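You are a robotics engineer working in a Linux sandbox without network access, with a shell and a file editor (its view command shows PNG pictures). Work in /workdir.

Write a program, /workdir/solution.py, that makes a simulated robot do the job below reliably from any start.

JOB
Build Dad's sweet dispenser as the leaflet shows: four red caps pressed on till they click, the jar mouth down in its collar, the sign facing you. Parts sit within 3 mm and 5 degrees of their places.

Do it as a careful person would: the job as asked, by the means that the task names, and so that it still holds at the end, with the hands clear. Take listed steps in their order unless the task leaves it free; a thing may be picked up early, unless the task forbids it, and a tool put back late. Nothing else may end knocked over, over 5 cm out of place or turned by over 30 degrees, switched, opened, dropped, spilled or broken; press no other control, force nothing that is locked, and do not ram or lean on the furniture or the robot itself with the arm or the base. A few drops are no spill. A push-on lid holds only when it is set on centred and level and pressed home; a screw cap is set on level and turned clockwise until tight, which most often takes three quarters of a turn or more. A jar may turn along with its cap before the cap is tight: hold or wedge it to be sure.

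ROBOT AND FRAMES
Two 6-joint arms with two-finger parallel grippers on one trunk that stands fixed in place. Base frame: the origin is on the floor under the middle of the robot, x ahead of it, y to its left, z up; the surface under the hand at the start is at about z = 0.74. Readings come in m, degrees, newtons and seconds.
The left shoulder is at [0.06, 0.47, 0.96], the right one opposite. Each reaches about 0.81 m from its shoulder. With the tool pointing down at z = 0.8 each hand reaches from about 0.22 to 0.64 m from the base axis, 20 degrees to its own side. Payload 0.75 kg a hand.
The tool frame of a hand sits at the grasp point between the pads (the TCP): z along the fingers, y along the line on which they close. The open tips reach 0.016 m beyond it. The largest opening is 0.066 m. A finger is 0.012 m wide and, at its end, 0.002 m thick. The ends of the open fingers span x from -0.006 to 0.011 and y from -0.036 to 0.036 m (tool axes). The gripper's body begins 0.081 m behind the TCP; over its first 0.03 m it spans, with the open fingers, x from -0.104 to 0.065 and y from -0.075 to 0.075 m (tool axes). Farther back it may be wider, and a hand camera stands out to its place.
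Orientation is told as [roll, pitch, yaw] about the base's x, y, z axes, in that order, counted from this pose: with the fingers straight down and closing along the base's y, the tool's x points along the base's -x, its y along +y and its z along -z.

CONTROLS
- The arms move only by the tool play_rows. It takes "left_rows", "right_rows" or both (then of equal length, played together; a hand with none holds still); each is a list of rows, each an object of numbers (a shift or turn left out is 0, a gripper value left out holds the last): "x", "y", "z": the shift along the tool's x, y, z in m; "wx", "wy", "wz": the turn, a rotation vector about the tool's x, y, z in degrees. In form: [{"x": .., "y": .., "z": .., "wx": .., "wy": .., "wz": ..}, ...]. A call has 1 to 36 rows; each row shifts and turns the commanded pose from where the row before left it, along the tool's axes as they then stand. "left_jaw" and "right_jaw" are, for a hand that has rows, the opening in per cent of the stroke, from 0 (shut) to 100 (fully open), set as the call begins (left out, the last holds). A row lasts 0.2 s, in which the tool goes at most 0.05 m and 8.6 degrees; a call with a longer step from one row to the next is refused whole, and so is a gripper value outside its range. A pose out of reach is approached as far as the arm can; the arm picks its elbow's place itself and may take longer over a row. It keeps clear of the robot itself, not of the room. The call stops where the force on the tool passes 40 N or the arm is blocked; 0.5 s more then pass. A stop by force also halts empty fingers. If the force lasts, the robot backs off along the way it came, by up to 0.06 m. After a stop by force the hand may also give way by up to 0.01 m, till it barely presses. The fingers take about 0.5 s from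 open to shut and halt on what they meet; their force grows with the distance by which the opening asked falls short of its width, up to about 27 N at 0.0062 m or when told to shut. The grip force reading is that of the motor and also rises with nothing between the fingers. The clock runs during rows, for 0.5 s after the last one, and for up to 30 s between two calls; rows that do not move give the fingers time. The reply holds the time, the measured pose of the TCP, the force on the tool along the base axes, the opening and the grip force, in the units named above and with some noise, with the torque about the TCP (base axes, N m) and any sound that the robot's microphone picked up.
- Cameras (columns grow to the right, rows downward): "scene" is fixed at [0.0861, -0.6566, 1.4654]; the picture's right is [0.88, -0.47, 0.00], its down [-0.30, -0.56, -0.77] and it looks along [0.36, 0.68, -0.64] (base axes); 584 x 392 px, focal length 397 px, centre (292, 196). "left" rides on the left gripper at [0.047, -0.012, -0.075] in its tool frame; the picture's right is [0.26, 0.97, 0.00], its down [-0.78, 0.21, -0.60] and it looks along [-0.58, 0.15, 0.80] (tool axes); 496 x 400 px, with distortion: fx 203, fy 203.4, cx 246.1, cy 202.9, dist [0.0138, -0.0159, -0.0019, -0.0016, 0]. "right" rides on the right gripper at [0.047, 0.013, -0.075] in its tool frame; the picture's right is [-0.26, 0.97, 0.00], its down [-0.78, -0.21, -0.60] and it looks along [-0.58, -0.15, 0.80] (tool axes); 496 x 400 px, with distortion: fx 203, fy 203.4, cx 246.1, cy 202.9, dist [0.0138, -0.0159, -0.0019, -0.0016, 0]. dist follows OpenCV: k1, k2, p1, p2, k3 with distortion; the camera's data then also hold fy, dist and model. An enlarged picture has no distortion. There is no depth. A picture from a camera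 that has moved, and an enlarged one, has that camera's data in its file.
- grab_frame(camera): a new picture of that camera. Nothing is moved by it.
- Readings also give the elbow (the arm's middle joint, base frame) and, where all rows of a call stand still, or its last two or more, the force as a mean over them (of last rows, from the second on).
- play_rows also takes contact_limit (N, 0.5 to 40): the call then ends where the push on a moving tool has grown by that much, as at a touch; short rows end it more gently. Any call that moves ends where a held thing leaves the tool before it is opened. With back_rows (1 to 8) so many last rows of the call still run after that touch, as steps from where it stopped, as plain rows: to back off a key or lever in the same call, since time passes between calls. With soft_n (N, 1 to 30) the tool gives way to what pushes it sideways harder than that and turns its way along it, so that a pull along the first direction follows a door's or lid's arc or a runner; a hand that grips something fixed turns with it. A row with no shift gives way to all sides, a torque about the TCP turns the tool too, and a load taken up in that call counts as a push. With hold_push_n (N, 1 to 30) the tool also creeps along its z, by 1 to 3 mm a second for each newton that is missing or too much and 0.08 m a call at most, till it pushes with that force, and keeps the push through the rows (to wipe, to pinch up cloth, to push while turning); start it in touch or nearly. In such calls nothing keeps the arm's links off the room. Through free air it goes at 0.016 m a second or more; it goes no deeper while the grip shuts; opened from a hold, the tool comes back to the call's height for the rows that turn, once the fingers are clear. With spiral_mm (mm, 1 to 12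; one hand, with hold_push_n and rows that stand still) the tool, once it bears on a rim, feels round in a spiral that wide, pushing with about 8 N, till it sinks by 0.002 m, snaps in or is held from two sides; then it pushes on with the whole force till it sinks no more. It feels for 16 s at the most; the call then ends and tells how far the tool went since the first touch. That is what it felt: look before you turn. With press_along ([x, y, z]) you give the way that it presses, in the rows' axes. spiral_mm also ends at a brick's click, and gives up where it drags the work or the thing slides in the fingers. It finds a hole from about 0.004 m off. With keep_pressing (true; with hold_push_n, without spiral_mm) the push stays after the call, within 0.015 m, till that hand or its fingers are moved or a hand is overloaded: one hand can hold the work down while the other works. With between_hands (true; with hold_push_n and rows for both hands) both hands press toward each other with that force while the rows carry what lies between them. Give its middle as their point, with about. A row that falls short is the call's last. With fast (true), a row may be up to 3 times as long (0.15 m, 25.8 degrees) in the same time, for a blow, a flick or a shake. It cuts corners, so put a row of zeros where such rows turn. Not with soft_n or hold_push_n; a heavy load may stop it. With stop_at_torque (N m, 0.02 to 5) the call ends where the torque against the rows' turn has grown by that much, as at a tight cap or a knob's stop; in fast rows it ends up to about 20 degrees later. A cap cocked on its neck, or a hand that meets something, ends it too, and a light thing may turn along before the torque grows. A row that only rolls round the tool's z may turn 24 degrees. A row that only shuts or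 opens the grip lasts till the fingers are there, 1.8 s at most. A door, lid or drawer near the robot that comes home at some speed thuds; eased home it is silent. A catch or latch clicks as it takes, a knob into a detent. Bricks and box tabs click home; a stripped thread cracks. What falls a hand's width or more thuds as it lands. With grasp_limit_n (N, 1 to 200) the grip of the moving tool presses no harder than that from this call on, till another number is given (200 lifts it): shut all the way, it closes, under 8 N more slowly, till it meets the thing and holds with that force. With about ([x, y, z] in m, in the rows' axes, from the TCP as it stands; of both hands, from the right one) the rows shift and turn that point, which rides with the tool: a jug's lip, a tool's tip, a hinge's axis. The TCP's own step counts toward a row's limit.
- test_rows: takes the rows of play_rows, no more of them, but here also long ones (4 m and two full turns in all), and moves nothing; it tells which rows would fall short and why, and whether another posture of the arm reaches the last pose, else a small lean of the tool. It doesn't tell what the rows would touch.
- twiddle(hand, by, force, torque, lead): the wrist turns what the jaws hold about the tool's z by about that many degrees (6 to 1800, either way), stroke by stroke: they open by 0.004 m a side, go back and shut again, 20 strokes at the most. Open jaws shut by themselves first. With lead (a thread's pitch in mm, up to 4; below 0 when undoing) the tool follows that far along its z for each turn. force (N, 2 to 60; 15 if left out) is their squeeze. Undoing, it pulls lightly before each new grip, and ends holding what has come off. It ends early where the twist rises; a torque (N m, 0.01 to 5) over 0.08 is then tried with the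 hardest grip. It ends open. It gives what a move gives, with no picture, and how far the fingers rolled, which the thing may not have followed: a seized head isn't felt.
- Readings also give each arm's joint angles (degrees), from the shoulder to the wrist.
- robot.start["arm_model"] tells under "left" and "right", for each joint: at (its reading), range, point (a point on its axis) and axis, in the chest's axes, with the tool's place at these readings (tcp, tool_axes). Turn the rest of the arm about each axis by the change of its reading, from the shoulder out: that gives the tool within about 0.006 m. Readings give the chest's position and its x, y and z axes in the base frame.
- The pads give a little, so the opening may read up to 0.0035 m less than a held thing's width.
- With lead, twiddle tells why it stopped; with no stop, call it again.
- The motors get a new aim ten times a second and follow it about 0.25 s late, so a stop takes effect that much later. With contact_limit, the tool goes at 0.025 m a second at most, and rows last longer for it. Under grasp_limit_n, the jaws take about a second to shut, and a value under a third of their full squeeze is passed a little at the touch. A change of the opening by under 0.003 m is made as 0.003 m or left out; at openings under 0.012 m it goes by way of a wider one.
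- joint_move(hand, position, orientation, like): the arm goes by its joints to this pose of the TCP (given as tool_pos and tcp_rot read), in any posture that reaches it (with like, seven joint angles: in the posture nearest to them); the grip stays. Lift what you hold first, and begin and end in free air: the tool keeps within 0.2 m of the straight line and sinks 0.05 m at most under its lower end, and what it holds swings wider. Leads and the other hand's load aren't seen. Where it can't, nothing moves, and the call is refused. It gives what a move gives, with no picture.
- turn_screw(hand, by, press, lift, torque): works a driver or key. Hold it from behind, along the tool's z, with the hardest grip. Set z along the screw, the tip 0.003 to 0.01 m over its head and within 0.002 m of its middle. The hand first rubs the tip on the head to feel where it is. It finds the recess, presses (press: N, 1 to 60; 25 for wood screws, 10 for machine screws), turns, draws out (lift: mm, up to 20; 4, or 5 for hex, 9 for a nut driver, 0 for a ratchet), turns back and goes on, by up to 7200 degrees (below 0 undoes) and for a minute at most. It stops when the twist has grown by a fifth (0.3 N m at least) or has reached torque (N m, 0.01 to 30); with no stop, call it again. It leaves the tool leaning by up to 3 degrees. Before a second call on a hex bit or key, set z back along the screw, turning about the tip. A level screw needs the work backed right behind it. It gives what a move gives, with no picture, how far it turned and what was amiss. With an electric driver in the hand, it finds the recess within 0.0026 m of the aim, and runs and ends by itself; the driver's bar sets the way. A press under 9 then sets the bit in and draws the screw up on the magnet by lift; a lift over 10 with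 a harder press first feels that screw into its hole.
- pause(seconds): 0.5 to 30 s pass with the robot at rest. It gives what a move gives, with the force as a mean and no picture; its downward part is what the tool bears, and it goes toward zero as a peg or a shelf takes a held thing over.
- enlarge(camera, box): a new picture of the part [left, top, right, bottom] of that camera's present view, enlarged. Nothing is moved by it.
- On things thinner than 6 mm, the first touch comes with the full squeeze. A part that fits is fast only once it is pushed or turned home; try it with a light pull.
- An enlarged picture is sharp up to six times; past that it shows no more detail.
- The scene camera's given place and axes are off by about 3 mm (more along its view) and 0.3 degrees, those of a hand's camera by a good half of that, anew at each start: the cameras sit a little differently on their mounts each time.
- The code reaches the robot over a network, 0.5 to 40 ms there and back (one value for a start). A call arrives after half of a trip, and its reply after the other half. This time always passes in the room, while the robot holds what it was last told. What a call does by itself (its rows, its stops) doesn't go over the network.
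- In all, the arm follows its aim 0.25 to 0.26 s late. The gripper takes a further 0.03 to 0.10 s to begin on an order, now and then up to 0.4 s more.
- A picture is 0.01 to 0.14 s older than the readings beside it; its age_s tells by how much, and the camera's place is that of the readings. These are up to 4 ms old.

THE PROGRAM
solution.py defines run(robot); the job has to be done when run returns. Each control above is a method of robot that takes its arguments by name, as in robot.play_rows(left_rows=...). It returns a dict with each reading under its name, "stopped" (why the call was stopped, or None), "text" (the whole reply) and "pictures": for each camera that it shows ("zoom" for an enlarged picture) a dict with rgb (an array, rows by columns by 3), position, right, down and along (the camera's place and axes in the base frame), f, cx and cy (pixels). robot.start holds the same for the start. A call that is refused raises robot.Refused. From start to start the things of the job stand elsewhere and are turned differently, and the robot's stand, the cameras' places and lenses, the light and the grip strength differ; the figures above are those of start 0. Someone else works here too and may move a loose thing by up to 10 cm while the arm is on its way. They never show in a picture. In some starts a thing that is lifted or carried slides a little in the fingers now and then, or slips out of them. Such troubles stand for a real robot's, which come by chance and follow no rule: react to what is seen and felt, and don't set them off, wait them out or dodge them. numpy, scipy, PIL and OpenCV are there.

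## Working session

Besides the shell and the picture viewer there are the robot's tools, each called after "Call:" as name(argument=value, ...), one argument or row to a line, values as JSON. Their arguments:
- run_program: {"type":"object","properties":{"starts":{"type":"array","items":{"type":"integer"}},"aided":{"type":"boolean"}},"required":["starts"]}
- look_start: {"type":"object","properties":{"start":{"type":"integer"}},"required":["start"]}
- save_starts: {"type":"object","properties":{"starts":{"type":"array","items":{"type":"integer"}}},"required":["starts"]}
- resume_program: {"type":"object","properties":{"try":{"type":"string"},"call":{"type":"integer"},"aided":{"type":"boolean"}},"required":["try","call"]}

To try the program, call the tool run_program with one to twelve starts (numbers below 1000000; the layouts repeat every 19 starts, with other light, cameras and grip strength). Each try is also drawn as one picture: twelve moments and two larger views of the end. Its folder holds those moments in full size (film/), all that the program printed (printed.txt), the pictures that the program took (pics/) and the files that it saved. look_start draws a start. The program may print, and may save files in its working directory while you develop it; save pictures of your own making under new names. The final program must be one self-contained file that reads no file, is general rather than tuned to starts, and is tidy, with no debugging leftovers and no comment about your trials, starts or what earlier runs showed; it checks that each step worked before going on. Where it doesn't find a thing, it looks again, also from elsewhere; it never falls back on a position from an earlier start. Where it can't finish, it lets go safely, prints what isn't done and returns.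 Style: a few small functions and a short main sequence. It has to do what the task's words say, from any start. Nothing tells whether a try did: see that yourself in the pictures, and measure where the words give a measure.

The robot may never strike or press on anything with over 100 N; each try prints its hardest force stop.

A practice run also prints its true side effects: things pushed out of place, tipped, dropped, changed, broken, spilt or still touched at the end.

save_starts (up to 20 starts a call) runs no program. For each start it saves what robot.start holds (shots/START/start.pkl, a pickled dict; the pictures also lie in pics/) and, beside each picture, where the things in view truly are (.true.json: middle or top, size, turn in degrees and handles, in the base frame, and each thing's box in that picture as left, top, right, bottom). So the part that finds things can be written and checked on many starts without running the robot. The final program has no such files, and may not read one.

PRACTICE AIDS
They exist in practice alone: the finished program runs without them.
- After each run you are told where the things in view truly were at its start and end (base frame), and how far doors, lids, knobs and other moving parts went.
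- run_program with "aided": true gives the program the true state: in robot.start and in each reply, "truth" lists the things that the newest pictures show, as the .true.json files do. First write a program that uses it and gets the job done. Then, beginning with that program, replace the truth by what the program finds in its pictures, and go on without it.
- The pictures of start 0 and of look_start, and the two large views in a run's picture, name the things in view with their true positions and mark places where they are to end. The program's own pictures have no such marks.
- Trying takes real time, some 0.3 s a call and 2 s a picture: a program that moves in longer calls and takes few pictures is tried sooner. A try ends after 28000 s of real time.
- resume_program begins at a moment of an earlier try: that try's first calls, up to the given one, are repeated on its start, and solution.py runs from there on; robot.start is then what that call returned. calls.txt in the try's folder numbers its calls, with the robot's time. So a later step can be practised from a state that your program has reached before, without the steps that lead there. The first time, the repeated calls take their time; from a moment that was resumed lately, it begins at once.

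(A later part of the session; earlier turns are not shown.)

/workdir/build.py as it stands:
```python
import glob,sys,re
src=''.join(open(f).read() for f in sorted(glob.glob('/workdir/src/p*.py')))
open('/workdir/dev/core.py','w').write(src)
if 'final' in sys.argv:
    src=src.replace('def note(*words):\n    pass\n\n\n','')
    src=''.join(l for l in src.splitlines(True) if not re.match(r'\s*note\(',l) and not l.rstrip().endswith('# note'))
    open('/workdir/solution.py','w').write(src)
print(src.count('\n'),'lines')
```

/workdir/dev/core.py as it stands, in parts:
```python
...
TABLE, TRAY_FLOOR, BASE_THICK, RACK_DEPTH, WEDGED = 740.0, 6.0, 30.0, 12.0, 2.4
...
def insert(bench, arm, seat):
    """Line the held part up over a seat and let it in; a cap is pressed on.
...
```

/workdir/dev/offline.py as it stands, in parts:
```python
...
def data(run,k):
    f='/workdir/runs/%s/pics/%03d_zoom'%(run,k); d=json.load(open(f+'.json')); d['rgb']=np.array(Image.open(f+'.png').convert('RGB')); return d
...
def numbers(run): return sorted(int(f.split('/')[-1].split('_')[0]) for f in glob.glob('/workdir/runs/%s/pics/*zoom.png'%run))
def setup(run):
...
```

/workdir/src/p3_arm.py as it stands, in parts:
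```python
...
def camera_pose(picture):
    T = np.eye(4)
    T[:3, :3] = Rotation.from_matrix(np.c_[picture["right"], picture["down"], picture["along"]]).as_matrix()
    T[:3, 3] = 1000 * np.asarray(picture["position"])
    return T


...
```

Call:
run_program(
  starts=[194,195,196,197,198,199,200,201,202,203,204,205],
)

```text
start 194: the program ran to its end; ended at 1520 s after 814 calls; force stops 0; side effects: none; picture: runs/072_start194/film.png
truly, at the start (base frame, m): oak dispenser base middle [0.437, -0.026, 0.759], turned -87.0 degrees; sweet chute middle [0.445, 0.175, 0.765], turned -90.0 degrees; grooved side board middle [0.445, 0.29, 0.816], turned -90.0 degrees; grooved side board middle [0.445, 0.36, 0.816], turned -90.0 degrees; dosing drum middle [0.299, 0.207, 0.773], turned -90.0 degrees; dispenser panel middle [0.481, -0.32, 0.78], turned -91.0 degrees; acrylic pane middle [0.478, -0.412, 0.78], turned -91.0 degrees; collared top plate middle [0.334, -0.226, 0.759], turned 161.0 degrees; upturned glass jar middle [0.292, -0.331, 0.793], turned 111.0 degrees; sweet dish middle [0.3, 0.355, 0.755], turned -90.0 degrees; chalkboard sign middle [0.483, -0.228, 0.773], turned -91.0 degrees; dowel cap middle [0.414, -0.211, 0.754], turned -91.0 degrees; dowel cap middle [0.383, -0.38, 0.754], turned 8.0 degrees; dowel cap middle [0.412, -0.271, 0.754], turned -91.0 degrees; dowel cap middle [0.393, -0.325, 0.754], turned -37.0 degrees; fittings tray middle [0.376, -0.318, 0.751], turned -91.0 degrees
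truly, at the end (base frame, m): oak dispenser base middle [0.367, -0.002, 0.759], turned -91.0 degrees; sweet chute middle [0.393, -0.002, 0.789], turned -90.0 degrees; grooved side board middle [0.392, 0.032, 0.824], turned -91.0 degrees; grooved side board middle [0.392, -0.036, 0.824], turned 89.0 degrees; dosing drum middle [0.392, -0.008, 0.844], turned -91.0 degrees; dispenser panel middle [0.426, -0.002, 0.84], turned 89.0 degrees; acrylic pane middle [0.358, -0.001, 0.84], turned 89.0 degrees; collared top plate middle [0.393, -0.001, 0.883], turned -91.0 degrees; upturned glass jar middle [0.393, -0.002, 0.929], turned -91.0 degrees; sweet dish middle [0.316, -0.001, 0.774], turned 15.0 degrees; chalkboard sign middle [0.305, -0.067, 0.783], turned -90.0 degrees; dowel cap middle [0.372, -0.035, 0.89], turned 146.0 degrees; dowel cap middle [0.372, 0.032, 0.89], turned -127.0 degrees; dowel cap middle [0.412, -0.036, 0.89], turned -140.0 degrees; dowel cap middle [0.412, 0.032, 0.89], turned -143.0 degrees; fittings tray middle [0.377, -0.317, 0.751], turned -91.0 degrees
The dispenser is built.

start 195: the program ran to its end; ended at 1645 s after 879 calls; force stops 0; side effects: none; picture: runs/072_start195/film.png
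truly, at the start (base frame, m): oak dispenser base middle [0.511, -0.135, 0.759], turned -77.0 degrees; sweet chute middle [0.545, 0.075, 0.765], turned -90.0 degrees; grooved side board middle [0.545, 0.19, 0.816], turned -90.0 degrees; grooved side board middle [0.545, 0.26, 0.816], turned -90.0 degrees; dosing drum middle [0.399, 0.107, 0.773], turned -90.0 degrees; dispenser panel middle [0.58, -0.42, 0.78], turned -90.0 degrees; acrylic pane middle [0.58, -0.512, 0.78], turned -90.0 degrees; collared top plate middle [0.4, -0.34, 0.759], turned -90.0 degrees; upturned glass jar middle [0.389, -0.537, 0.793], turned 179.0 degrees; sweet dish middle [0.44, 0.276, 0.755], turned -158.0 degrees; chalkboard sign middle [0.58, -0.328, 0.773], turned -90.0 degrees; dowel cap middle [0.51, -0.312, 0.754], turned -90.0 degrees; dowel cap middle [0.51, -0.492, 0.754], turned -90.0 degrees; dowel cap middle [0.51, -0.372, 0.754], turned -90.0 degrees; dowel cap middle [0.505, -0.453, 0.754], turned -23.0 degrees; woodwork tray middle [0.475, 0.16, 0.759], turned -90.0 degrees
truly, at the end (base frame, m): oak dispenser base middle [0.368, -0.103, 0.759], turned -89.0 degrees; sweet chute middle [0.393, -0.102, 0.789], turned -90.0 degrees; grooved side board middle [0.393, -0.068, 0.824], turned -90.0 degrees; grooved side board middle [0.394, -0.136, 0.824], turned 91.0 degrees; dosing drum middle [0.394, -0.11, 0.844], turned -90.0 degrees; acrylic pane middle [0.36, -0.103, 0.84], turned -90.0 degrees; collared top plate middle [0.394, -0.102, 0.883], turned -90.0 degrees; upturned glass jar middle [0.394, -0.102, 0.929], turned 0.0 degrees; sweet dish middle [0.317, -0.104, 0.774], turned -83.0 degrees; chalkboard sign middle [0.307, -0.169, 0.783], turned -90.0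 degrees; dowel cap middle [0.374, -0.137, 0.89], turned 76.0 degrees; dowel cap middle [0.413, -0.068, 0.89], turned -12.0 degrees; dowel cap middle [0.414, -0.136, 0.89], turned -44.0 degrees; dowel cap middle [0.373, -0.068, 0.89], turned -68.0 degrees; fittings tray middle [0.477, -0.42, 0.751], turned -90.0 degrees
The dispenser is built.

start 196: the program ran to its end; ended at 3195 s after 1517 calls; force stops 0; side effects: none; picture: runs/072_start196/film.png
truly, at the start (base frame, m): oak dispenser base middle [0.484, 0.076, 0.759], turned -87.0 degrees; sweet chute middle [0.495, 0.275, 0.765], turned -90.0 degrees; grooved side board middle [0.495, 0.39, 0.816], turned -90.0 degrees; grooved side board middle [0.495, 0.46, 0.816], turned -90.0 degrees; dosing drum middle [0.349, 0.307, 0.773], turned -90.0 degrees; dispenser panel middle [0.53, -0.22, 0.78], turned -90.0 degrees; acrylic pane middle [0.53, -0.312, 0.78], turned -90.0 degrees; collared top plate middle [0.35, -0.14, 0.759], turned -90.0 degrees; upturned glass jar middle [0.308, -0.236, 0.793], turned 68.0 degrees; sweet dish middle [0.35, 0.455, 0.755], turned -90.0 degrees; chalkboard sign middle [0.53, -0.128, 0.773], turned -90.0 degrees; dowel cap middle [0.46, -0.112, 0.754], turned -90.0 degrees; dowel cap middle [0.403, -0.216, 0.754], turned -48.0 degrees; dowel cap middle [0.46, -0.172, 0.754], turned -90.0 degrees; dowel cap middle [0.406, -0.292, 0.754], turned -173.0 degrees; fittings tray middle [0.425, -0.22, 0.751], turned -90.0 degrees
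truly, at the end (base frame, m): oak dispenser base middle [0.371, 0.049, 0.759], turned -95.0 degrees; sweet chute middle [0.396, 0.046, 0.789], turned -94.0 degrees; grooved side board middle [0.398, 0.081, 0.824], turned -95.0 degrees; grooved side board middle [0.393, 0.012, 0.824], turned -95.0 degrees; dosing drum middle [0.394, 0.039, 0.844], turned -95.0 degrees; dispenser panel middle [0.534, -0.217, 0.78], turned -89.0 degrees; acrylic pane middle [0.481, -0.156, 0.775], turned -4.0 degrees; collared top plate middle [0.353, -0.14, 0.759], turned -89.0 degrees; upturned glass jar middle [0.313, -0.237, 0.793], turned 69.0 degrees; sweet dish middle [0.35, 0.455, 0.755], turned -90.0 degrees; chalkboard sign middle [0.533, -0.125, 0.773], turned -89.0 degrees; dowel cap middle [0.463, -0.11, 0.754], turned -89.0 degrees; dowel cap middle [0.407, -0.215, 0.754], turned -47.0 degrees; dowel cap middle [0.464, -0.17, 0.754], turned -89.0 degrees; dowel cap middle [0.411, -0.291, 0.754], turned -172.0 degrees; woodwork tray middle [0.425, 0.36, 0.759], turned -90.0 degrees
Mishap: the base is not where it was
Mishap: the right arm was stopped: stopped in row 7 (right hand): the held thing left the tool; the commanded pose is now the measured one
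Mishap: the base does not stand as planned
Mishap: the acrylic pane does not go in
Mishap: the acrylic pane does not go in
Mishap: the acrylic pane does not go in
Mishap: the acrylic pane does not go in
Mishap: the acrylic pane does not go in
Mishap: the acrylic pane has turned in the fingers
Mishap: the acrylic pane is not where it was
Stopped: the acrylic pane is not where it was
Not in place: acrylic pane, back panel, top plate, cap 1, cap 2, cap 3, cap 4, jar, dish, sign

start 197: the program ran to its end; ended at 1499 s after 818 calls; force stops 0; side effects: none; picture: runs/072_start197/film.png
truly, at the start (base frame, m): oak dispenser base middle [0.426, -0.079, 0.759], turned -95.0 degrees; sweet chute middle [0.452, 0.13, 0.765], turned -89.0 degrees; grooved side board middle [0.45, 0.245, 0.816], turned -89.0 degrees; grooved side board middle [0.448, 0.315, 0.816], turned -89.0 degrees; dosing drum middle [0.306, 0.16, 0.773], turned -89.0 degrees; dispenser panel middle [0.48, -0.37, 0.78], turned -90.0 degrees; acrylic pane middle [0.48, -0.462, 0.78], turned -90.0 degrees; collared top plate middle [0.3, -0.29, 0.759], turned -90.0 degrees; upturned glass jar middle [0.286, -0.485, 0.793], turned 28.0 degrees; sweet dish middle [0.327, 0.321, 0.755], turned -107.0 degrees; chalkboard sign middle [0.48, -0.278, 0.773], turned -90.0 degrees; dowel cap middle [0.41, -0.262, 0.754], turned -90.0 degrees; dowel cap middle [0.336, -0.367, 0.754], turned 124.0 degrees; dowel cap middle [0.41, -0.322, 0.754], turned -90.0 degrees; dowel cap middle [0.337, -0.427, 0.754], turned -82.0 degrees; fittings tray middle [0.375, -0.37, 0.751], turned -90.0 degrees
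truly, at the end (base frame, m): oak dispenser base middle [0.361, -0.051, 0.759], turned -90.0 degrees; sweet chute middle [0.386, -0.051, 0.789], turned -89.0 degrees; grooved side board middle [0.386, -0.084, 0.824], turned 90.0 degrees; grooved side board middle [0.386, -0.016, 0.824], turned -90.0 degrees; dosing drum middle [0.386, -0.058, 0.844], turned -89.0 degrees; acrylic pane middle [0.352, -0.051, 0.84], turned -90.0 degrees; collared top plate middle [0.387, -0.051, 0.883], turned 90.0 degrees; upturned glass jar middle [0.387, -0.052, 0.929], turned -1.0 degrees; sweet dish middle [0.31, -0.052, 0.774], turned 176.0 degrees; chalkboard sign middle [0.299, -0.116, 0.783], turned -90.0 degrees; dowel cap middle [0.366, -0.017, 0.89], turned -166.0 degrees; dowel cap middle [0.406, -0.016, 0.89], turned 31.0 degrees; dowel cap middle [0.366, -0.085, 0.89], turned 164.0 degrees; dowel cap middle [0.406, -0.084, 0.89], turned 143.0 degrees; fittings tray middle [0.376, -0.37, 0.751], turned -90.0 degrees; woodwork tray middle [0.381, 0.214, 0.759], turned -89.0 degrees
Mishap: the base is not where it was
The dispenser is built.

start 198: the program ran to its end; ended at 1555 s after 806 calls; force stops 0; side effects: none; picture: runs/072_start198/film.png
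truly, at the start (base frame, m): oak dispenser base middle [0.47, 0.083, 0.759], turned -90.0 degrees; sweet chute middle [0.495, 0.275, 0.765], turned -90.0 degrees; grooved side board middle [0.495, 0.39, 0.816], turned -90.0 degrees; grooved side board middle [0.495, 0.46, 0.816], turned -90.0 degrees; dosing drum middle [0.349, 0.307, 0.773], turned -90.0 degrees; dispenser panel middle [0.53, -0.22, 0.78], turned -90.0 degrees; acrylic pane middle [0.53, -0.312, 0.78], turned -90.0 degrees; collared top plate middle [0.35, -0.14, 0.759], turned -90.0 degrees; upturned glass jar middle [0.346, -0.312, 0.793], turned 76.0 degrees; sweet dish middle [0.383, 0.466, 0.755], turned -174.0 degrees; chalkboard sign middle [0.53, -0.128, 0.773], turned -90.0 degrees; dowel cap middle [0.46, -0.112, 0.754], turned -90.0 degrees; dowel cap middle [0.418, -0.199, 0.754], turned -15.0 degrees; dowel cap middle [0.46, -0.172, 0.754], turned -90.0 degrees; dowel cap middle [0.455, -0.261, 0.754], turned 7.0 degrees; fittings tray middle [0.425, -0.22, 0.751], turned -90.0 degrees
truly, at the end (base frame, m): oak dispenser base middle [0.36, 0.041, 0.759], turned -90.0 degrees; sweet chute middle [0.385, 0.041, 0.789], turned -90.0 degrees; grooved side board middle [0.384, 0.007, 0.824], turned 90.0 degrees; grooved side board middle [0.385, 0.075, 0.824], turned -90.0 degrees; dosing drum middle [0.385, 0.033, 0.844], turned -90.0 degrees; dispenser panel middle [0.418, 0.041, 0.84], turned -90.0 degrees; acrylic pane middle [0.351, 0.041, 0.84], turned -90.0 degrees; collared top plate middle [0.384, 0.041, 0.883], turned -90.0 degrees; upturned glass jar middle [0.384, 0.042, 0.929], turned -1.0 degrees; sweet dish middle [0.309, 0.04, 0.774], turned -85.0 degrees; chalkboard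 sign middle [0.297, -0.025, 0.783], turned -90.0 degrees; dowel cap middle [0.364, 0.007, 0.89], turned -15.0 degrees; dowel cap middle [0.405, 0.075, 0.89], turned 152.0 degrees; dowel cap middle [0.404, 0.007, 0.89], turned 14.0 degrees; dowel cap middle [0.365, 0.075, 0.89], turned -127.0 degrees; woodwork tray middle [0.424, 0.36, 0.759], turned -90.0 degrees
The dispenser is built.

start 199: the program ran to its end; ended at 1612 s after 866 calls; force stops 0; side effects: none; picture: runs/072_start199/film.png
truly, at the start (base frame, m): oak dispenser base middle [0.462, -0.077, 0.759], turned 156.0 degrees; sweet chute middle [0.495, 0.125, 0.765], turned -90.0 degrees; grooved side board middle [0.495, 0.24, 0.816], turned -90.0 degrees; grooved side board middle [0.495, 0.31, 0.816], turned -90.0 degrees; dosing drum middle [0.349, 0.157, 0.773], turned -90.0 degrees; dispenser panel middle [0.53, -0.37, 0.78], turned -90.0 degrees; acrylic pane middle [0.53, -0.462, 0.78], turned -90.0 degrees; collared top plate middle [0.353, -0.302, 0.759], turned 81.0 degrees; upturned glass jar middle [0.322, -0.462, 0.793], turned -161.0 degrees; sweet dish middle [0.376, 0.33, 0.755], turned -33.0 degrees; chalkboard sign middle [0.53, -0.278, 0.773], turned -90.0 degrees; dowel cap middle [0.46, -0.262, 0.754], turned -90.0 degrees; dowel cap middle [0.405, -0.422, 0.754], turned -123.0 degrees; dowel cap middle [0.46, -0.322, 0.754], turned -90.0 degrees; dowel cap middle [0.43, -0.381, 0.754], turned -69.0 degrees; woodwork tray middle [0.425, 0.21, 0.759], turned -90.0 degrees
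truly, at the end (base frame, m): oak dispenser base middle [0.364, -0.055, 0.759], turned -90.0 degrees; sweet chute middle [0.388, -0.055, 0.789], turned -90.0 degrees; grooved side board middle [0.389, -0.089, 0.824], turned 90.0 degrees; grooved side board middle [0.389, -0.021, 0.824], turned -90.0 degrees; dosing drum middle [0.389, -0.063, 0.844], turned -90.0 degrees; acrylic pane middle [0.355, -0.055, 0.84], turned 90.0 degrees; collared top plate middle [0.39, -0.054, 0.883], turned -90.0 degrees; upturned glass jar middle [0.39, -0.054, 0.929], turned 0.0 degrees; sweet dish middle [0.313, -0.055, 0.774], turned 44.0 degrees; chalkboard sign middle [0.301, -0.121, 0.783], turned -91.0 degrees; dowel cap middle [0.409, -0.089, 0.89], turned 120.0 degrees; dowel cap middle [0.369, -0.089, 0.89], turned 41.0 degrees; dowel cap middle [0.369, -0.021, 0.89], turned 119.0 degrees; dowel cap middle [0.409, -0.021, 0.89], turned 84.0 degrees; fittings tray middle [0.425, -0.37, 0.751], turned -90.0 degrees
The dispenser is built.

start 200: the program ran to its end; ended at 1668 s after 854 calls; force stops 0; side effects: none; picture: runs/072_start200/film.png
truly, at the start (base frame, m): oak dispenser base middle [0.604, -0.049, 0.759], turned -93.0 degrees; sweet chute middle [0.598, 0.178, 0.765], turned -88.0 degrees; grooved side board middle [0.595, 0.293, 0.816], turned -88.0 degrees; grooved side board middle [0.593, 0.363, 0.816], turned -88.0 degrees; dosing drum middle [0.451, 0.207, 0.773], turned -88.0 degrees; dispenser panel middle [0.63, -0.32, 0.78], turned -90.0 degrees; acrylic pane middle [0.63, -0.412, 0.78], turned -90.0 degrees; collared top plate middle [0.45, -0.24, 0.759], turned -90.0 degrees; upturned glass jar middle [0.454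, -0.411, 0.793], turned 96.0 degrees; sweet dish middle [0.453, 0.324, 0.755], turned -139.0 degrees; chalkboard sign middle [0.63, -0.228, 0.773], turned -90.0 degrees; dowel cap middle [0.56, -0.212, 0.754], turned -90.0 degrees; dowel cap middle [0.486, -0.32, 0.754], turned -112.0 degrees; dowel cap middle [0.56, -0.272, 0.754], turned -90.0 degrees; dowel cap middle [0.523, -0.356, 0.754], turned 116.0 degrees; fittings tray middle [0.525, -0.32, 0.751], turned -90.0 degrees
truly, at the end (base frame, m): oak dispenser base middle [0.413, -0.005, 0.759], turned -93.0 degrees; sweet chute middle [0.438, -0.007, 0.789], turned -92.0 degrees; grooved side board middle [0.436, -0.04, 0.824], turned 87.0 degrees; grooved side board middle [0.439, 0.028, 0.824], turned -93.0 degrees; dosing drum middle [0.437, -0.014, 0.844], turned -92.0 degrees; dispenser panel middle [0.471, -0.008, 0.84], turned -92.0 degrees; acrylic pane middle [0.404, -0.005, 0.84], turned -92.0 degrees; collared top plate middle [0.437, -0.007, 0.883], turned 88.0 degrees; upturned glass jar middle [0.437, -0.007, 0.929], turned 88.0 degrees; sweet dish middle [0.362, -0.003, 0.774], turned 129.0 degrees; chalkboard sign middle [0.348, -0.068, 0.783], turned -93.0 degrees; dowel cap middle [0.416, -0.039, 0.89], turned -47.0 degrees; dowel cap middle [0.459, 0.027, 0.89], turned 65.0 degrees; dowel cap middle [0.419, 0.028, 0.89], turned 147.0 degrees; dowel cap middle [0.456, -0.041, 0.89], turned -35.0 degrees
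The dispenser is built.

start 201: the program ran to its end; ended at 1938 s after 1012 calls; force stops 0; side effects: none; picture: runs/072_start201/film.png
truly, at the start (base frame, m): oak dispenser base middle [0.458, -0.021, 0.759], turned 79.0 degrees; sweet chute middle [0.496, 0.178, 0.765], turned -89.0 degrees; grooved side board middle [0.494, 0.293, 0.816], turned -89.0 degrees; grooved side board middle [0.494, 0.363, 0.816], turned -89.0 degrees; dosing drum middle [0.35, 0.209, 0.773], turned -89.0 degrees; dispenser panel middle [0.53, -0.32, 0.78], turned -90.0 degrees; acrylic pane middle [0.53, -0.412, 0.78], turned -90.0 degrees; collared top plate middle [0.35, -0.24, 0.759], turned -90.0 degrees; upturned glass jar middle [0.343, -0.339, 0.793], turned -40.0 degrees; sweet dish middle [0.366, 0.367, 0.755], turned -70.0 degrees; chalkboard sign middle [0.53, -0.228, 0.773], turned -90.0 degrees; dowel cap middle [0.46, -0.212, 0.754], turned -90.0 degrees; dowel cap middle [0.413, -0.379, 0.754], turned 141.0 degrees; dowel cap middle [0.46, -0.272, 0.754], turned -90.0 degrees; dowel cap middle [0.459, -0.371, 0.754], turned -73.0 degrees; woodwork tray middle [0.425, 0.262, 0.759], turned -89.0 degrees
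truly, at the end (base frame, m): oak dispenser base middle [0.363, -0.005, 0.759], turned -90.0 degrees; sweet chute middle [0.388, -0.005, 0.789], turned -90.0 degrees; grooved side board middle [0.388, -0.039, 0.824], turned 90.0 degrees; grooved side board middle [0.388, 0.029, 0.824], turned -90.0 degrees; dosing drum middle [0.388, -0.013, 0.844], turned -90.0 degrees; acrylic pane middle [0.354, -0.006, 0.84], turned 90.0 degrees; collared top plate middle [0.388, -0.006, 0.883], turned 90.0 degrees; upturned glass jar middle [0.388, -0.007, 0.929], turned 90.0 degrees; sweet dish middle [0.312, -0.004, 0.774], turned 52.0 degrees; chalkboard sign middle [0.302, -0.07, 0.783], turned -90.0 degrees; dowel cap middle [0.368, -0.039, 0.89], turned 41.0 degrees; dowel cap middle [0.408, -0.039, 0.89], turned 157.0 degrees; dowel cap middle [0.368, 0.029, 0.89], turned -165.0 degrees; dowel cap middle [0.408, 0.029, 0.89], turned 81.0 degrees; fittings tray middle [0.428, -0.319, 0.751], turned -90.0 degrees; woodwork tray middle [0.425, 0.262, 0.759], turned -89.0 degrees
Mishap: something is in the way of the right hand
Mishap: the sign leans in its slot
The dispenser is built.

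start 202: the program ran to its end; ended at 1704 s after 928 calls; force stops 0; side effects: none; picture: runs/072_start202/film.png
truly, at the start (base frame, m): oak dispenser base middle [0.514, 0.015, 0.759], turned -94.0 degrees; sweet chute middle [0.495, 0.225, 0.765], turned -90.0 degrees; grooved side board middle [0.495, 0.34, 0.816], turned -90.0 degrees; grooved side board middle [0.495, 0.41, 0.816], turned -90.0 degrees; dosing drum middle [0.349, 0.258, 0.773], turned -90.0 degrees; dispenser panel middle [0.524, -0.275, 0.78], turned -89.0 degrees; acrylic pane middle [0.526, -0.367, 0.78], turned -89.0 degrees; collared top plate middle [0.335, -0.23, 0.759], turned 86.0 degrees; upturned glass jar middle [0.304, -0.333, 0.793], turned -69.0 degrees; sweet dish middle [0.35, 0.405, 0.755], turned -90.0 degrees; chalkboard sign middle [0.523, -0.183, 0.773], turned -89.0 degrees; dowel cap middle [0.452, -0.168, 0.754], turned -89.0 degrees; dowel cap middle [0.44, -0.285, 0.754], turned -62.0 degrees; dowel cap middle [0.453, -0.228, 0.754], turned -89.0 degrees; dowel cap middle [0.387, -0.306, 0.754], turned -75.0 degrees; fittings tray middle [0.419, -0.277, 0.751], turned -89.0 degrees
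truly, at the end (base frame, m): oak dispenser base middle [0.364, 0.016, 0.759], turned -90.0 degrees; sweet chute middle [0.389, 0.016, 0.789], turned -90.0 degrees; grooved side board middle [0.389, -0.018, 0.824], turned 90.0 degrees; grooved side board middle [0.388, 0.05, 0.824], turned -90.0 degrees; dosing drum middle [0.388, 0.009, 0.844], turned -90.0 degrees; acrylic pane middle [0.355, 0.016, 0.84], turned 90.0 degrees; collared top plate middle [0.388, 0.017, 0.883], turned -90.0 degrees; upturned glass jar middle [0.387, 0.017, 0.929], turned 90.0 degrees; sweet dish middle [0.313, 0.015, 0.774], turned -135.0 degrees; chalkboard sign middle [0.302, -0.05, 0.783], turned -90.0 degrees; dowel cap middle [0.369, -0.018, 0.89], turned 41.0 degrees; dowel cap middle [0.408, 0.05, 0.89], turned -84.0 degrees; dowel cap middle [0.368, 0.05, 0.89], turned -150.0 degrees; dowel cap middle [0.409, -0.018, 0.89], turned 132.0 degrees; woodwork tray middle [0.424, 0.31, 0.759], turned -90.0 degrees; fittings tray middle [0.419, -0.277, 0.751], turned -89.0 degrees
Mishap: the right arm was stopped: stopped in row 7 (right hand): the held thing left the tool; the commanded pose is now the measured one
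Mishap: no clear way for the right arm
The dispenser is built.

start 203: the program ran to its end; ended at 1735 s after 899 calls; force stops 0; side effects: none; picture: runs/072_start203/film.png
truly, at the start (base frame, m): oak dispenser base middle [0.519, 0.018, 0.759], turned -76.0 degrees; sweet chute middle [0.546, 0.23, 0.765], turned -90.0 degrees; grooved side board middle [0.545, 0.345, 0.816], turned -90.0 degrees; grooved side board middle [0.545, 0.415, 0.816], turned -90.0 degrees; dosing drum middle [0.4, 0.262, 0.773], turned -90.0 degrees; dispenser panel middle [0.58, -0.27, 0.78], turned -90.0 degrees; acrylic pane middle [0.58, -0.362, 0.78], turned -90.0 degrees; collared top plate middle [0.425, -0.217, 0.759], turned -136.0 degrees; upturned glass jar middle [0.358, -0.377, 0.793], turned -109.0 degrees; sweet dish middle [0.434, 0.394, 0.755], turned 18.0 degrees; chalkboard sign middle [0.58, -0.178, 0.773], turned -90.0 degrees; dowel cap middle [0.51, -0.162, 0.754], turned -90.0 degrees; dowel cap middle [0.435, -0.367, 0.754], turned 148.0 degrees; dowel cap middle [0.51, -0.222, 0.754], turned -90.0 degrees; dowel cap middle [0.478, -0.338, 0.754], turned -23.0 degrees; fittings tray middle [0.475, -0.27, 0.751], turned -90.0 degrees
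truly, at the end (base frame, m): oak dispenser base middle [0.364, 0.011, 0.759], turned -90.0 degrees; sweet chute middle [0.39, 0.011, 0.789], turned -90.0 degrees; grooved side board middle [0.39, 0.045, 0.824], turned -90.0 degrees; grooved side board middle [0.389, -0.023, 0.824], turned 90.0 degrees; dosing drum middle [0.389, 0.004, 0.844], turned -90.0 degrees; acrylic pane middle [0.355, 0.011, 0.84], turned -90.0 degrees; collared top plate middle [0.389, 0.01, 0.883], turned 90.0 degrees; upturned glass jar middle [0.387, 0.01, 0.929], turned 179.0 degrees; sweet dish middle [0.313, 0.012, 0.774], turned -103.0 degrees; chalkboard sign middle [0.302, -0.055, 0.783], turned -90.0 degrees; dowel cap middle [0.369, -0.023, 0.89], turned -47.0 degrees; dowel cap middle [0.37, 0.045, 0.89], turned 16.0 degrees; dowel cap middle [0.409, -0.023, 0.89], turned 31.0 degrees; dowel cap middle [0.41, 0.045, 0.89], turned 159.0 degrees
Mishap: the base is not where it was
The dispenser is built.

start 204: the program ran to its end; ended at 1828 s after 944 calls; force stops 0; side effects: none; picture: runs/072_start204/film.png
truly, at the start (base frame, m): oak dispenser base middle [0.414, -0.008, 0.759], turned -171.0 degrees; sweet chute middle [0.447, 0.175, 0.765], turned -89.0 degrees; grooved side board middle [0.446, 0.29, 0.816], turned -89.0 degrees; grooved side board middle [0.446, 0.36, 0.816], turned -89.0 degrees; dosing drum middle [0.301, 0.206, 0.773], turned -89.0 degrees; dispenser panel middle [0.48, -0.32, 0.78], turned -90.0 degrees; acrylic pane middle [0.48, -0.412, 0.78], turned -90.0 degrees; collared top plate middle [0.3, -0.24, 0.759], turned -90.0 degrees; upturned glass jar middle [0.314, -0.44, 0.793], turned 1.0 degrees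; sweet dish middle [0.288, 0.329, 0.755], turned 9.0 degrees; chalkboard sign middle [0.48, -0.228, 0.773], turned -90.0 degrees; dowel cap middle [0.41, -0.212, 0.754], turned -90.0 degrees; dowel cap middle [0.376, -0.392, 0.754], turned -114.0 degrees; dowel cap middle [0.41, -0.272, 0.754], turned -90.0 degrees; dowel cap middle [0.372, -0.329, 0.754], turned 36.0 degrees; woodwork tray middle [0.377, 0.26, 0.759], turned -89.0 degrees
truly, at the end (base frame, m): oak dispenser base middle [0.36, -0.001, 0.759], turned -91.0 degrees; sweet chute middle [0.386, -0.002, 0.789], turned -91.0 degrees; grooved side board middle [0.386, 0.032, 0.824], turned -91.0 degrees; grooved side board middle [0.384, -0.036, 0.824], turned 89.0 degrees; dosing drum middle [0.385, -0.01, 0.844], turned -91.0 degrees; dispenser panel middle [0.419, -0.003, 0.84], turned 89.0 degrees; acrylic pane middle [0.351, -0.001, 0.84], turned 89.0 degrees; collared top plate middle [0.384, -0.002, 0.883], turned 89.0 degrees; upturned glass jar middle [0.384, -0.002, 0.929], turned -1.0 degrees; sweet dish middle [0.309, 0.001, 0.774], turned 128.0 degrees; chalkboard sign middle [0.297, -0.066, 0.783], turned -91.0 degrees; dowel cap middle [0.364, -0.035, 0.89], turned 54.0 degrees; dowel cap middle [0.406, 0.032, 0.89], turned 35.0 degrees; dowel cap middle [0.366, 0.033, 0.89], turned 176.0 degrees; dowel cap middle [0.404, -0.036, 0.89], turned -132.0 degrees; fittings tray middle [0.374, -0.319, 0.751], turned -90.0 degrees
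Mishap: the top plate is not where it was
Mishap: the right arm was stopped: stopped in row 9 (right hand): the held thing left the tool; the commanded pose is now the measured one
Mishap: the sign leans in its slot
The dispenser is built.

start 205: the program ran to its end; ended at 1625 s after 886 calls; force stops 0; side effects: none; picture: runs/072_start205/film.png
truly, at the start (base frame, m): oak dispenser base middle [0.516, 0.011, 0.759], turned 15.0 degrees; sweet chute middle [0.545, 0.225, 0.765], turned -90.0 degrees; grooved side board middle [0.545, 0.34, 0.816], turned -90.0 degrees; grooved side board middle [0.545, 0.41, 0.816], turned -90.0 degrees; dosing drum middle [0.399, 0.257, 0.773], turned -90.0 degrees; dispenser panel middle [0.577, -0.282, 0.78], turned -94.0 degrees; acrylic pane middle [0.57, -0.374, 0.78], turned -94.0 degrees; collared top plate middle [0.403, -0.19, 0.759], turned -94.0 degrees; upturned glass jar middle [0.397, -0.275, 0.793], turned -4.0 degrees; sweet dish middle [0.419, 0.377, 0.755], turned -20.0 degrees; chalkboard sign middle [0.583, -0.19, 0.773], turned -94.0 degrees; dowel cap middle [0.514, -0.169, 0.754], turned -94.0 degrees; dowel cap middle [0.462, -0.299, 0.754], turned -12.0 degrees; dowel cap middle [0.51, -0.229, 0.754], turned -94.0 degrees; dowel cap middle [0.506, -0.289, 0.754], turned -94.0 degrees; woodwork tray middle [0.475, 0.31, 0.759], turned -90.0 degrees
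truly, at the end (base frame, m): oak dispenser base middle [0.367, 0.013, 0.759], turned -92.0 degrees; sweet chute middle [0.393, 0.012, 0.789], turned -93.0 degrees; grooved side board middle [0.391, -0.022, 0.824], turned 88.0 degrees; grooved side board middle [0.394, 0.046, 0.824], turned -93.0 degrees; dosing drum middle [0.393, 0.006, 0.844], turned -92.0 degrees; collared top plate middle [0.392, 0.012, 0.883], turned 87.0 degrees; upturned glass jar middle [0.389, -0.183, 0.773], turned 33.0 degrees; sweet dish middle [0.419, 0.377, 0.755], turned -20.0 degrees; chalkboard sign middle [0.584, -0.19, 0.773], turned -94.0 degrees; dowel cap middle [0.371, -0.021, 0.89], turned -85.0 degrees; dowel cap middle [0.411, -0.023, 0.89], turned -119.0 degrees; dowel cap middle [0.374, 0.048, 0.89], turned 111.0 degrees; dowel cap middle [0.414, 0.046, 0.89], turned 69.0 degrees; woodwork tray middle [0.474, 0.31, 0.759], turned -90.0 degrees
Mishap: the left arm was stopped: stopped in row 7 (left hand): the held thing left the tool; the commanded pose is now the measured one
Mishap: the left arm was stopped: stopped in row 9 (left hand): the held thing left the tool; the commanded pose is now the measured one
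Mishap: the right arm was stopped: stopped in row 7 (right hand): the held thing left the tool; the commanded pose is now the measured one
Mishap: no grip takes the jar to its place
Mishap: no grip takes the jar to its place
Mishap: no grip takes the jar to its place
Mishap: no grip takes the jar to its place
Mishap: no grip takes the jar to its place
Mishap: no grip takes the jar to its place
Stopped: no grip takes the jar to its place
Not in place: jar, dish, sign
```

```bash
cd /workdir; cat dev/offline.py; ls runs/072_start196/pics | wc -l; ls runs/072_start196/pics | grep png | head -90 | tr '\n' ' '; sed -n '/^BOARD\|^JAR/,+6p' src/p2_kit.py
```

```text
"""replay plain pictures of an unaided run: calibration + survey"""
import pickle,sys,glob,json,os,time; sys.path.insert(0,'/workdir/dev')
from harness import *
from PIL import Image
class Stub:
    Refused=ValueError
    def __init__(s,n): s.start=pickle.load(open('/workdir/shots/%d/start.pkl'%n,'rb'))
def data(run,k):
    f='/workdir/runs/%s/pics/%03d_zoom'%(run,k); d=json.load(open(f+'.json')); d['rgb']=np.array(Image.open(f+'.png').convert('RGB')); return d
def shot(run,k,arm,gap=66):
    d=data(run,k); arm.gap=gap; arm.set_told(camera_pose(d)@inv(arm.mount)); return View(d,arm)
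def away(arm): arm.gap=66; arm.set_told(flat(270,430*arm.side,1120)@DOWN)
def numbers(run): return sorted(int(f.split('/')[-1].split('_')[0]) for f in glob.glob('/workdir/runs/%s/pics/*zoom.png'%run))
def setup(run):
    n=int(run.split('start')[1]); b=Bench(Stub(n)); cache='/tmp/off_%s.pkl'%run
    if not os.path.exists(cache):
        it=iter(numbers(run)); keep=core.travel,core.park,Arm.picture
        def tr(b,arm,T): arm.set_told(arm.shoulder@frames(arm.solve(T)-arm.errors[:6])[-1])
        core.travel=tr; Arm.picture=lambda s,*a,**k:shot(run,next(it),s)
        calibrate(b); survey(b); core.travel,core.park,Arm.picture=keep
        pickle.dump(([a.errors for a in b.arms],{t.name:t.pose for t in b.known()}),open(cache,'wb')); print('next pic',next(it))
    E,P=pickle.load(open(cache,'rb'))
    for a,e in zip(b.arms,E): a.set_errors(e); away(a)
    for t in [b.base]+b.trays+b.parts:
        if t.name in P: t.put(P[t.name]); b.settle(t)
    return b,{t.name:t for t in [b.base]+b.trays+b.parts}
832
000_left.png 000_right.png 000_scene.png 005_zoom.png 008_zoom.png 010_zoom.png 013_zoom.png 015_zoom.png 018_zoom.png 020_zoom.png 023_zoom.png 028_zoom.png 030_zoom.png 033_zoom.png 035_zoom.png 038_zoom.png 040_zoom.png 043_zoom.png 047_zoom.png 050_zoom.png 052_zoom.png 057_zoom.png 060_zoom.png 062_zoom.png 066_zoom.png 069_zoom.png 071_zoom.png 074_zoom.png 084_zoom.png 087_zoom.png 091_zoom.png 094_zoom.png 1008_zoom.png 1009_zoom.png 100_zoom.png 1013_zoom.png 1014_zoom.png 1016_zoom.png 1017_zoom.png 1018_zoom.png 1019_zoom.png 102_zoom.png 1036_zoom.png 1037_zoom.png 1041_zoom.png 1042_zoom.png 1043_zoom.png 1044_zoom.png 1062_zoom.png 1063_zoom.png 1067_zoom.png 1068_zoom.png 1070_zoom.png 1071_zoom.png 1072_zoom.png 1073_zoom.png 1090_zoom.png 1091_zoom.png 1095_zoom.png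 1096_zoom.png 1097_zoom.png 1098_zoom.png 1112_zoom.png 1113_zoom.png 1114_zoom.png 1115_zoom.png 111_zoom.png 1127_zoom.png 1129_zoom.png 1134_zoom.png 1135_zoom.png 1137_zoom.png 1138_zoom.png 1151_zoom.png 1152_zoom.png 1159_zoom.png 115_zoom.png 1160_zoom.png 1165_zoom.png 1166_zoom.png 1169_zoom.png 116_zoom.png 1172_zoom.png 1174_zoom.png 1182_zoom.png 1186_zoom.png 1187_zoom.png 1189_zoom.png 1190_zoom.png 1203_zoom.png BOARD = Kind(Shape([box(8.9, 41.9, (0, 112))] + [peg(3, 1.9, 112, 132.5, 0, 20 * s) for s in BOTH],
                   [box((3.7, 8.9), (s * 31.65, s * 36.75), (52, 112)) for s in BOTH] + [box(8.9, 5.7, (81, 112))]),
             PINE, box(3, 25, (30, 95)), [((0, 0, 72), X, 17.8)], depth=12)
DRUM = Kind(Shape([rod(23, -23.8, 23.8, axis=0), rod(4.9, -46, 48, axis=0, sides=16),
                   lathe([(14, 48), (16, 50), (16, 59), (14, 61)], axis=0)]),
            RED, box((52, 57), 5, 5), [((x, 0, 0), Y, 46) for x in (4, -4, 12)], depth=49)
PANE = sheet(29.5, 59.5, None, (0, 180), 60, clear=True)
JAR = Kind(Shape([np.vstack([rounded(24.6, 11.3, 94.8), rounded(26.8, 13.5, 92.2), rounded(26.8, 13.5, 28.7), rod(22.6, 17, 17)]),
                  rod(22.6, 0, 17)]),
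           GLASS, box(14, 14, (40, 80)), [((0, 0, 74), a, 54) for a in (X, Y)], (0, 90, 180, 270), 14, clear=True)
DISH = Kind(Shape([lathe([(20.8, 0), (27, 17)])], [lathe([(20, 1.4), (26.6, 17)])]),
            GREY, box(12, 12, (5, 12)), grips_round(16.5, 53), ANY_TURN, 5)
WOODWORK_TRAY = tray([box((-121, -10), (16.5, 123.5), (6, 17.5))] + [box((x - 4.8, x + 4.8), (-89, -63), (6, 38)) for x in (11, 80)],
                     [box((x - 9.5, x + 9.5), (27.5, 112.5), (10, 17.5)) for x in (-100, -30)]
```

Call:
save_starts(
  starts=[196,205],
)

```text
shots/196: start.pkl, pics/000_scene.true.json, pics/000_right.true.json, pics/000_left.true.json
shots/205: start.pkl, pics/000_scene.true.json, pics/000_right.true.json, pics/000_left.true.json
```

View /workdir/runs/072_start205/film.png

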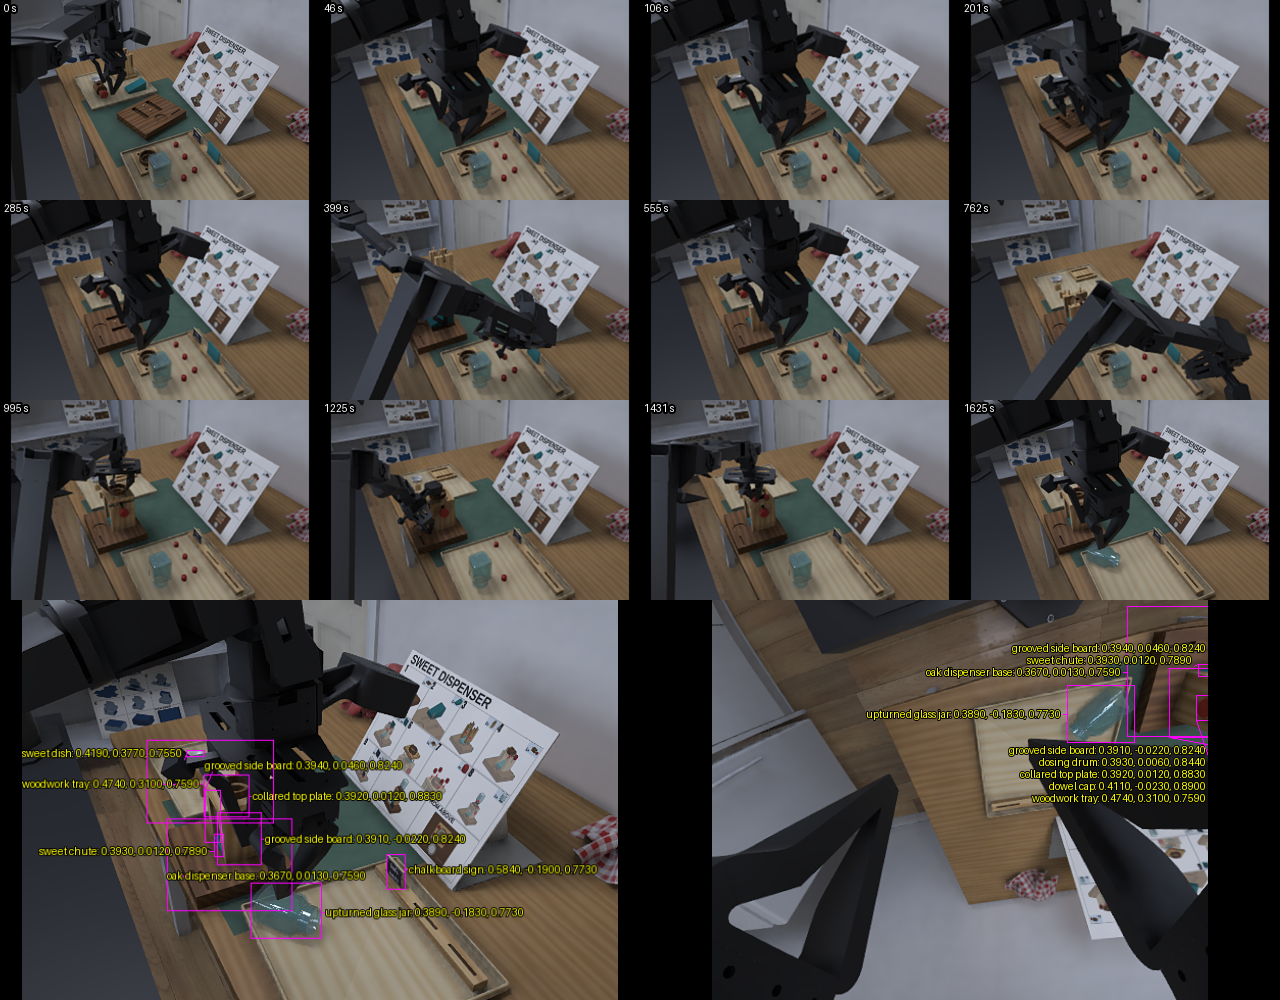

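View /workdir/runs/072_start196/film.png

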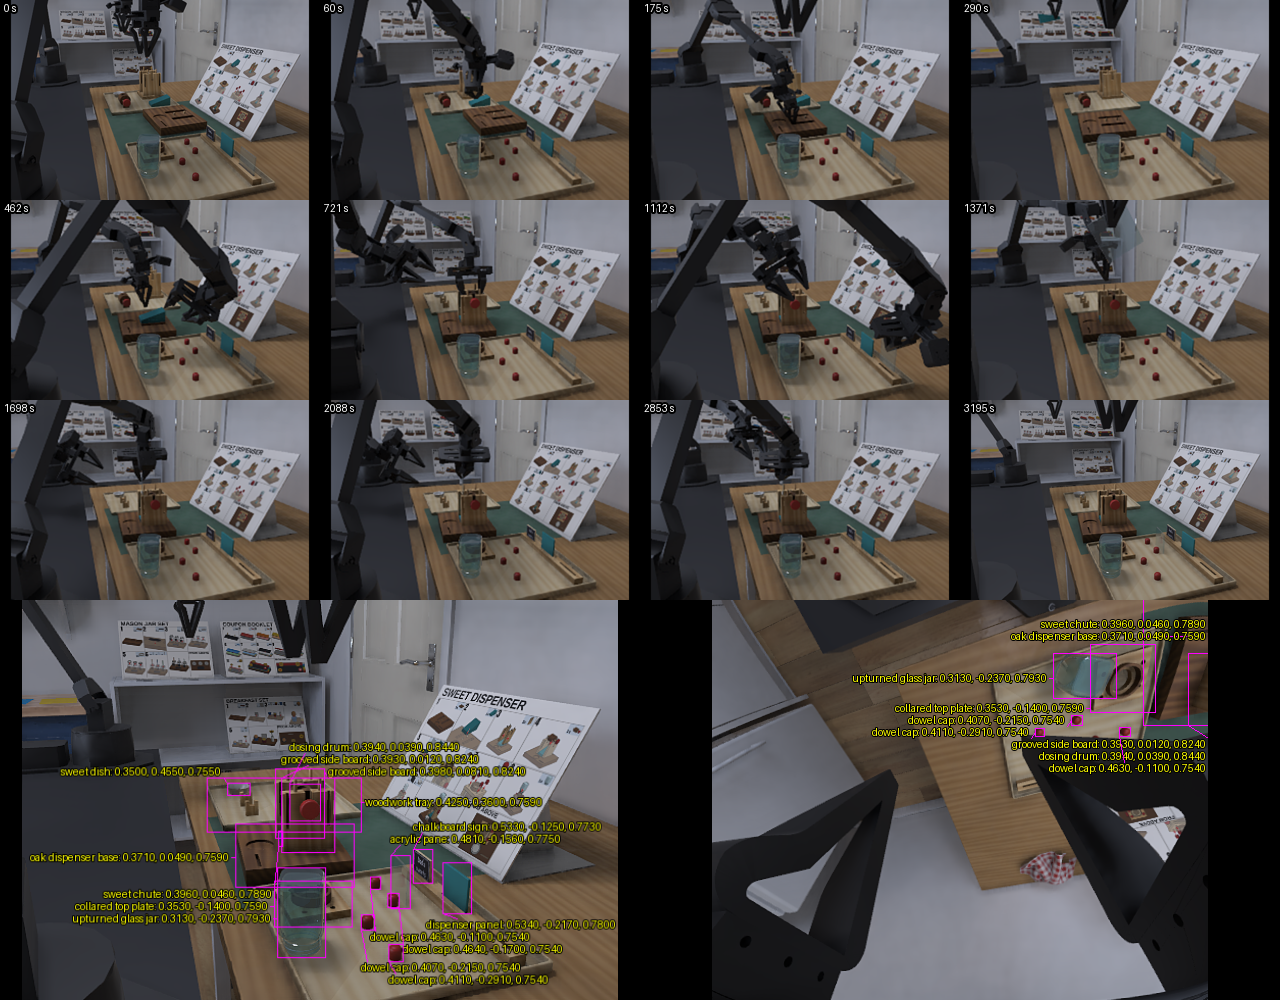

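```bash
cd /workdir; python3 build.py; cat > /tmp/o196.py <<'E'
import sys; sys.path.insert(0,'/workdir/dev')
from offline import *
core.note=lambda *a:print(*a) if 'board' in str(a) else None
run='072_start196'
b,T=setup(run)
for k in numbers(run):
    if 70<k<330:
        d=data(run,k); P=camera_pose(d); t=(TABLE-P[2,3])/P[2,2]; print(k,(P[:3,3]+t*P[:3,2])[:2].round(0).astype(int),int(t),end=' | ')
E
cat > /tmp/o205.py <<'E'
import sys; sys.path.insert(0,'/workdir/dev')
from offline import *
run='072_start205'
b,T=setup(run)
for k in numbers(run)[-22:]:
        d=data(run,k); P=camera_pose(d); t=(TABLE-P[2,3])/P[2,2]; print(k,(P[:3,3]+t*P[:3,2])[:2].round(0).astype(int),int(t),end=' | ')
E
(python3 /tmp/o196.py > /tmp/o196.txt 2>&1 &) ; python3 /tmp/o205.py; sleep 8; echo; cat /tmp/o196.txt; sed -n '/^JOINT_LOW/,+3p' src/p3_arm.py; nproc
```

```text
2110 lines
next pic 73
822 [597 202] 464 | 823 [-4719  2185] -5321 | 825 [571 176] 422 | 826 [-4768  2208] -5374 | 835 [548 156] 389 | 836 [-4979  2305] -5606 | 846 [546 153] 384 | 847 [-4982  2311] -5611 | 857 [ 363 -316] 218 | 863 [ 373 -278] 206 | 874 [ 532 -189] 386 | 876 [ 517 -337] 342 | 878 [ 416 -135] 374 | 894 [606 214] 491 | 896 [597 413] 458 | 898 [486 124] 497 | 901 [ 631 -184] 515 | 903 [ 597 -385] 454 | 905 [ 484 -106] 498 | 908 [ 576 -147] 527 | 910 [650  54] 477 | 912 [ 409 -166] 504 | 
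  find right side board 0.93 [502.  460.1 750.2   0.1   0.  -90.1] [0.  9.3 9.2 9.3 9.2]
  find left side board 0.92 [501.5 389.2 750.2  -0.   -0.1 -90. ] [0.  9.2 9.2 8.4 9.2]
next pic 74
71 [358 -94] 493 | 74 [435  65] 179 | 84 [437  71] 130 | 87 [393  52] 130 | 91 [355  45] 130 | 94 [329  40] 131 | 100 [290  30] 196 | 102 [410 263] 183 | 111 [434 267] 157 | 115 [303  27] 201 | 116 [514 465] 645 | 122 [303  26] 201 | 128 [447 228] 544 | 130 [537  26] 465 | 132 [274 205] 502 | 135 [426  46] 157 | 143 [415  46] 135 | 147 [370  38] 135 | 155 [534 489] 559 | 159 [346  80] 162 | 165 [531 487] 555 | 169 [615 861] 929 | 171 [611 383] 516 | 174 [299 580] 597 | 176 [550 -91] 512 | 178 [ 547 -294] 442 | 180 [403 -34] 498 | 183 [545 269] 580 | 185 [595  42] 465 | 187 [349 247] 514 | 191 [425 249] 163 | 211 [547 275] 204 | 219 [541 271] 177 | 223 [476  66] 227 | 224 [535 537] 759 | 226 [461  65] 198 | 227 [536 541] 762 | 238 [437  62] 172 | 239 [538 550] 771 | 248 [434  62] 165 | 249 [538 551] 771 | 255 [486  71] 245 | 256 [537 549] 769 | 259 [709 501] 399 | 266 [673 494] 305 | 271 [656  32] 396 | 272 [576 585] 809 | 274 [588  42] 312 | 275 [578 590] 813 | 288 [556  36] 277 | 289 [580 599] 822 | 298 [546  37] 265 | 299 [580 597] 819 | 304 [637  52] 414 | 305 [579 595] 817 | 309 [665 429] 352 | 317 [621 419] 264 | 320 [582 123] 337 | 321 [484 315] 515 | 323 [536 109] 269 | 324 [486 316] 516 | JOINT_LOW, JOINT_HIGH = np.array([-150, -60, 33, -150, 15, -170]), np.array([150, 80, 160, 150, 121, 170])
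SLACK = np.array([0.28, 0.7, 0.4, 0, 0, 0.2])
STIFFNESS = np.array([43, 265, 227, 28, 40, 20]) * 1000 * np.pi / 180
DOWN = pose(turn=(0, 180, 0))
2
```

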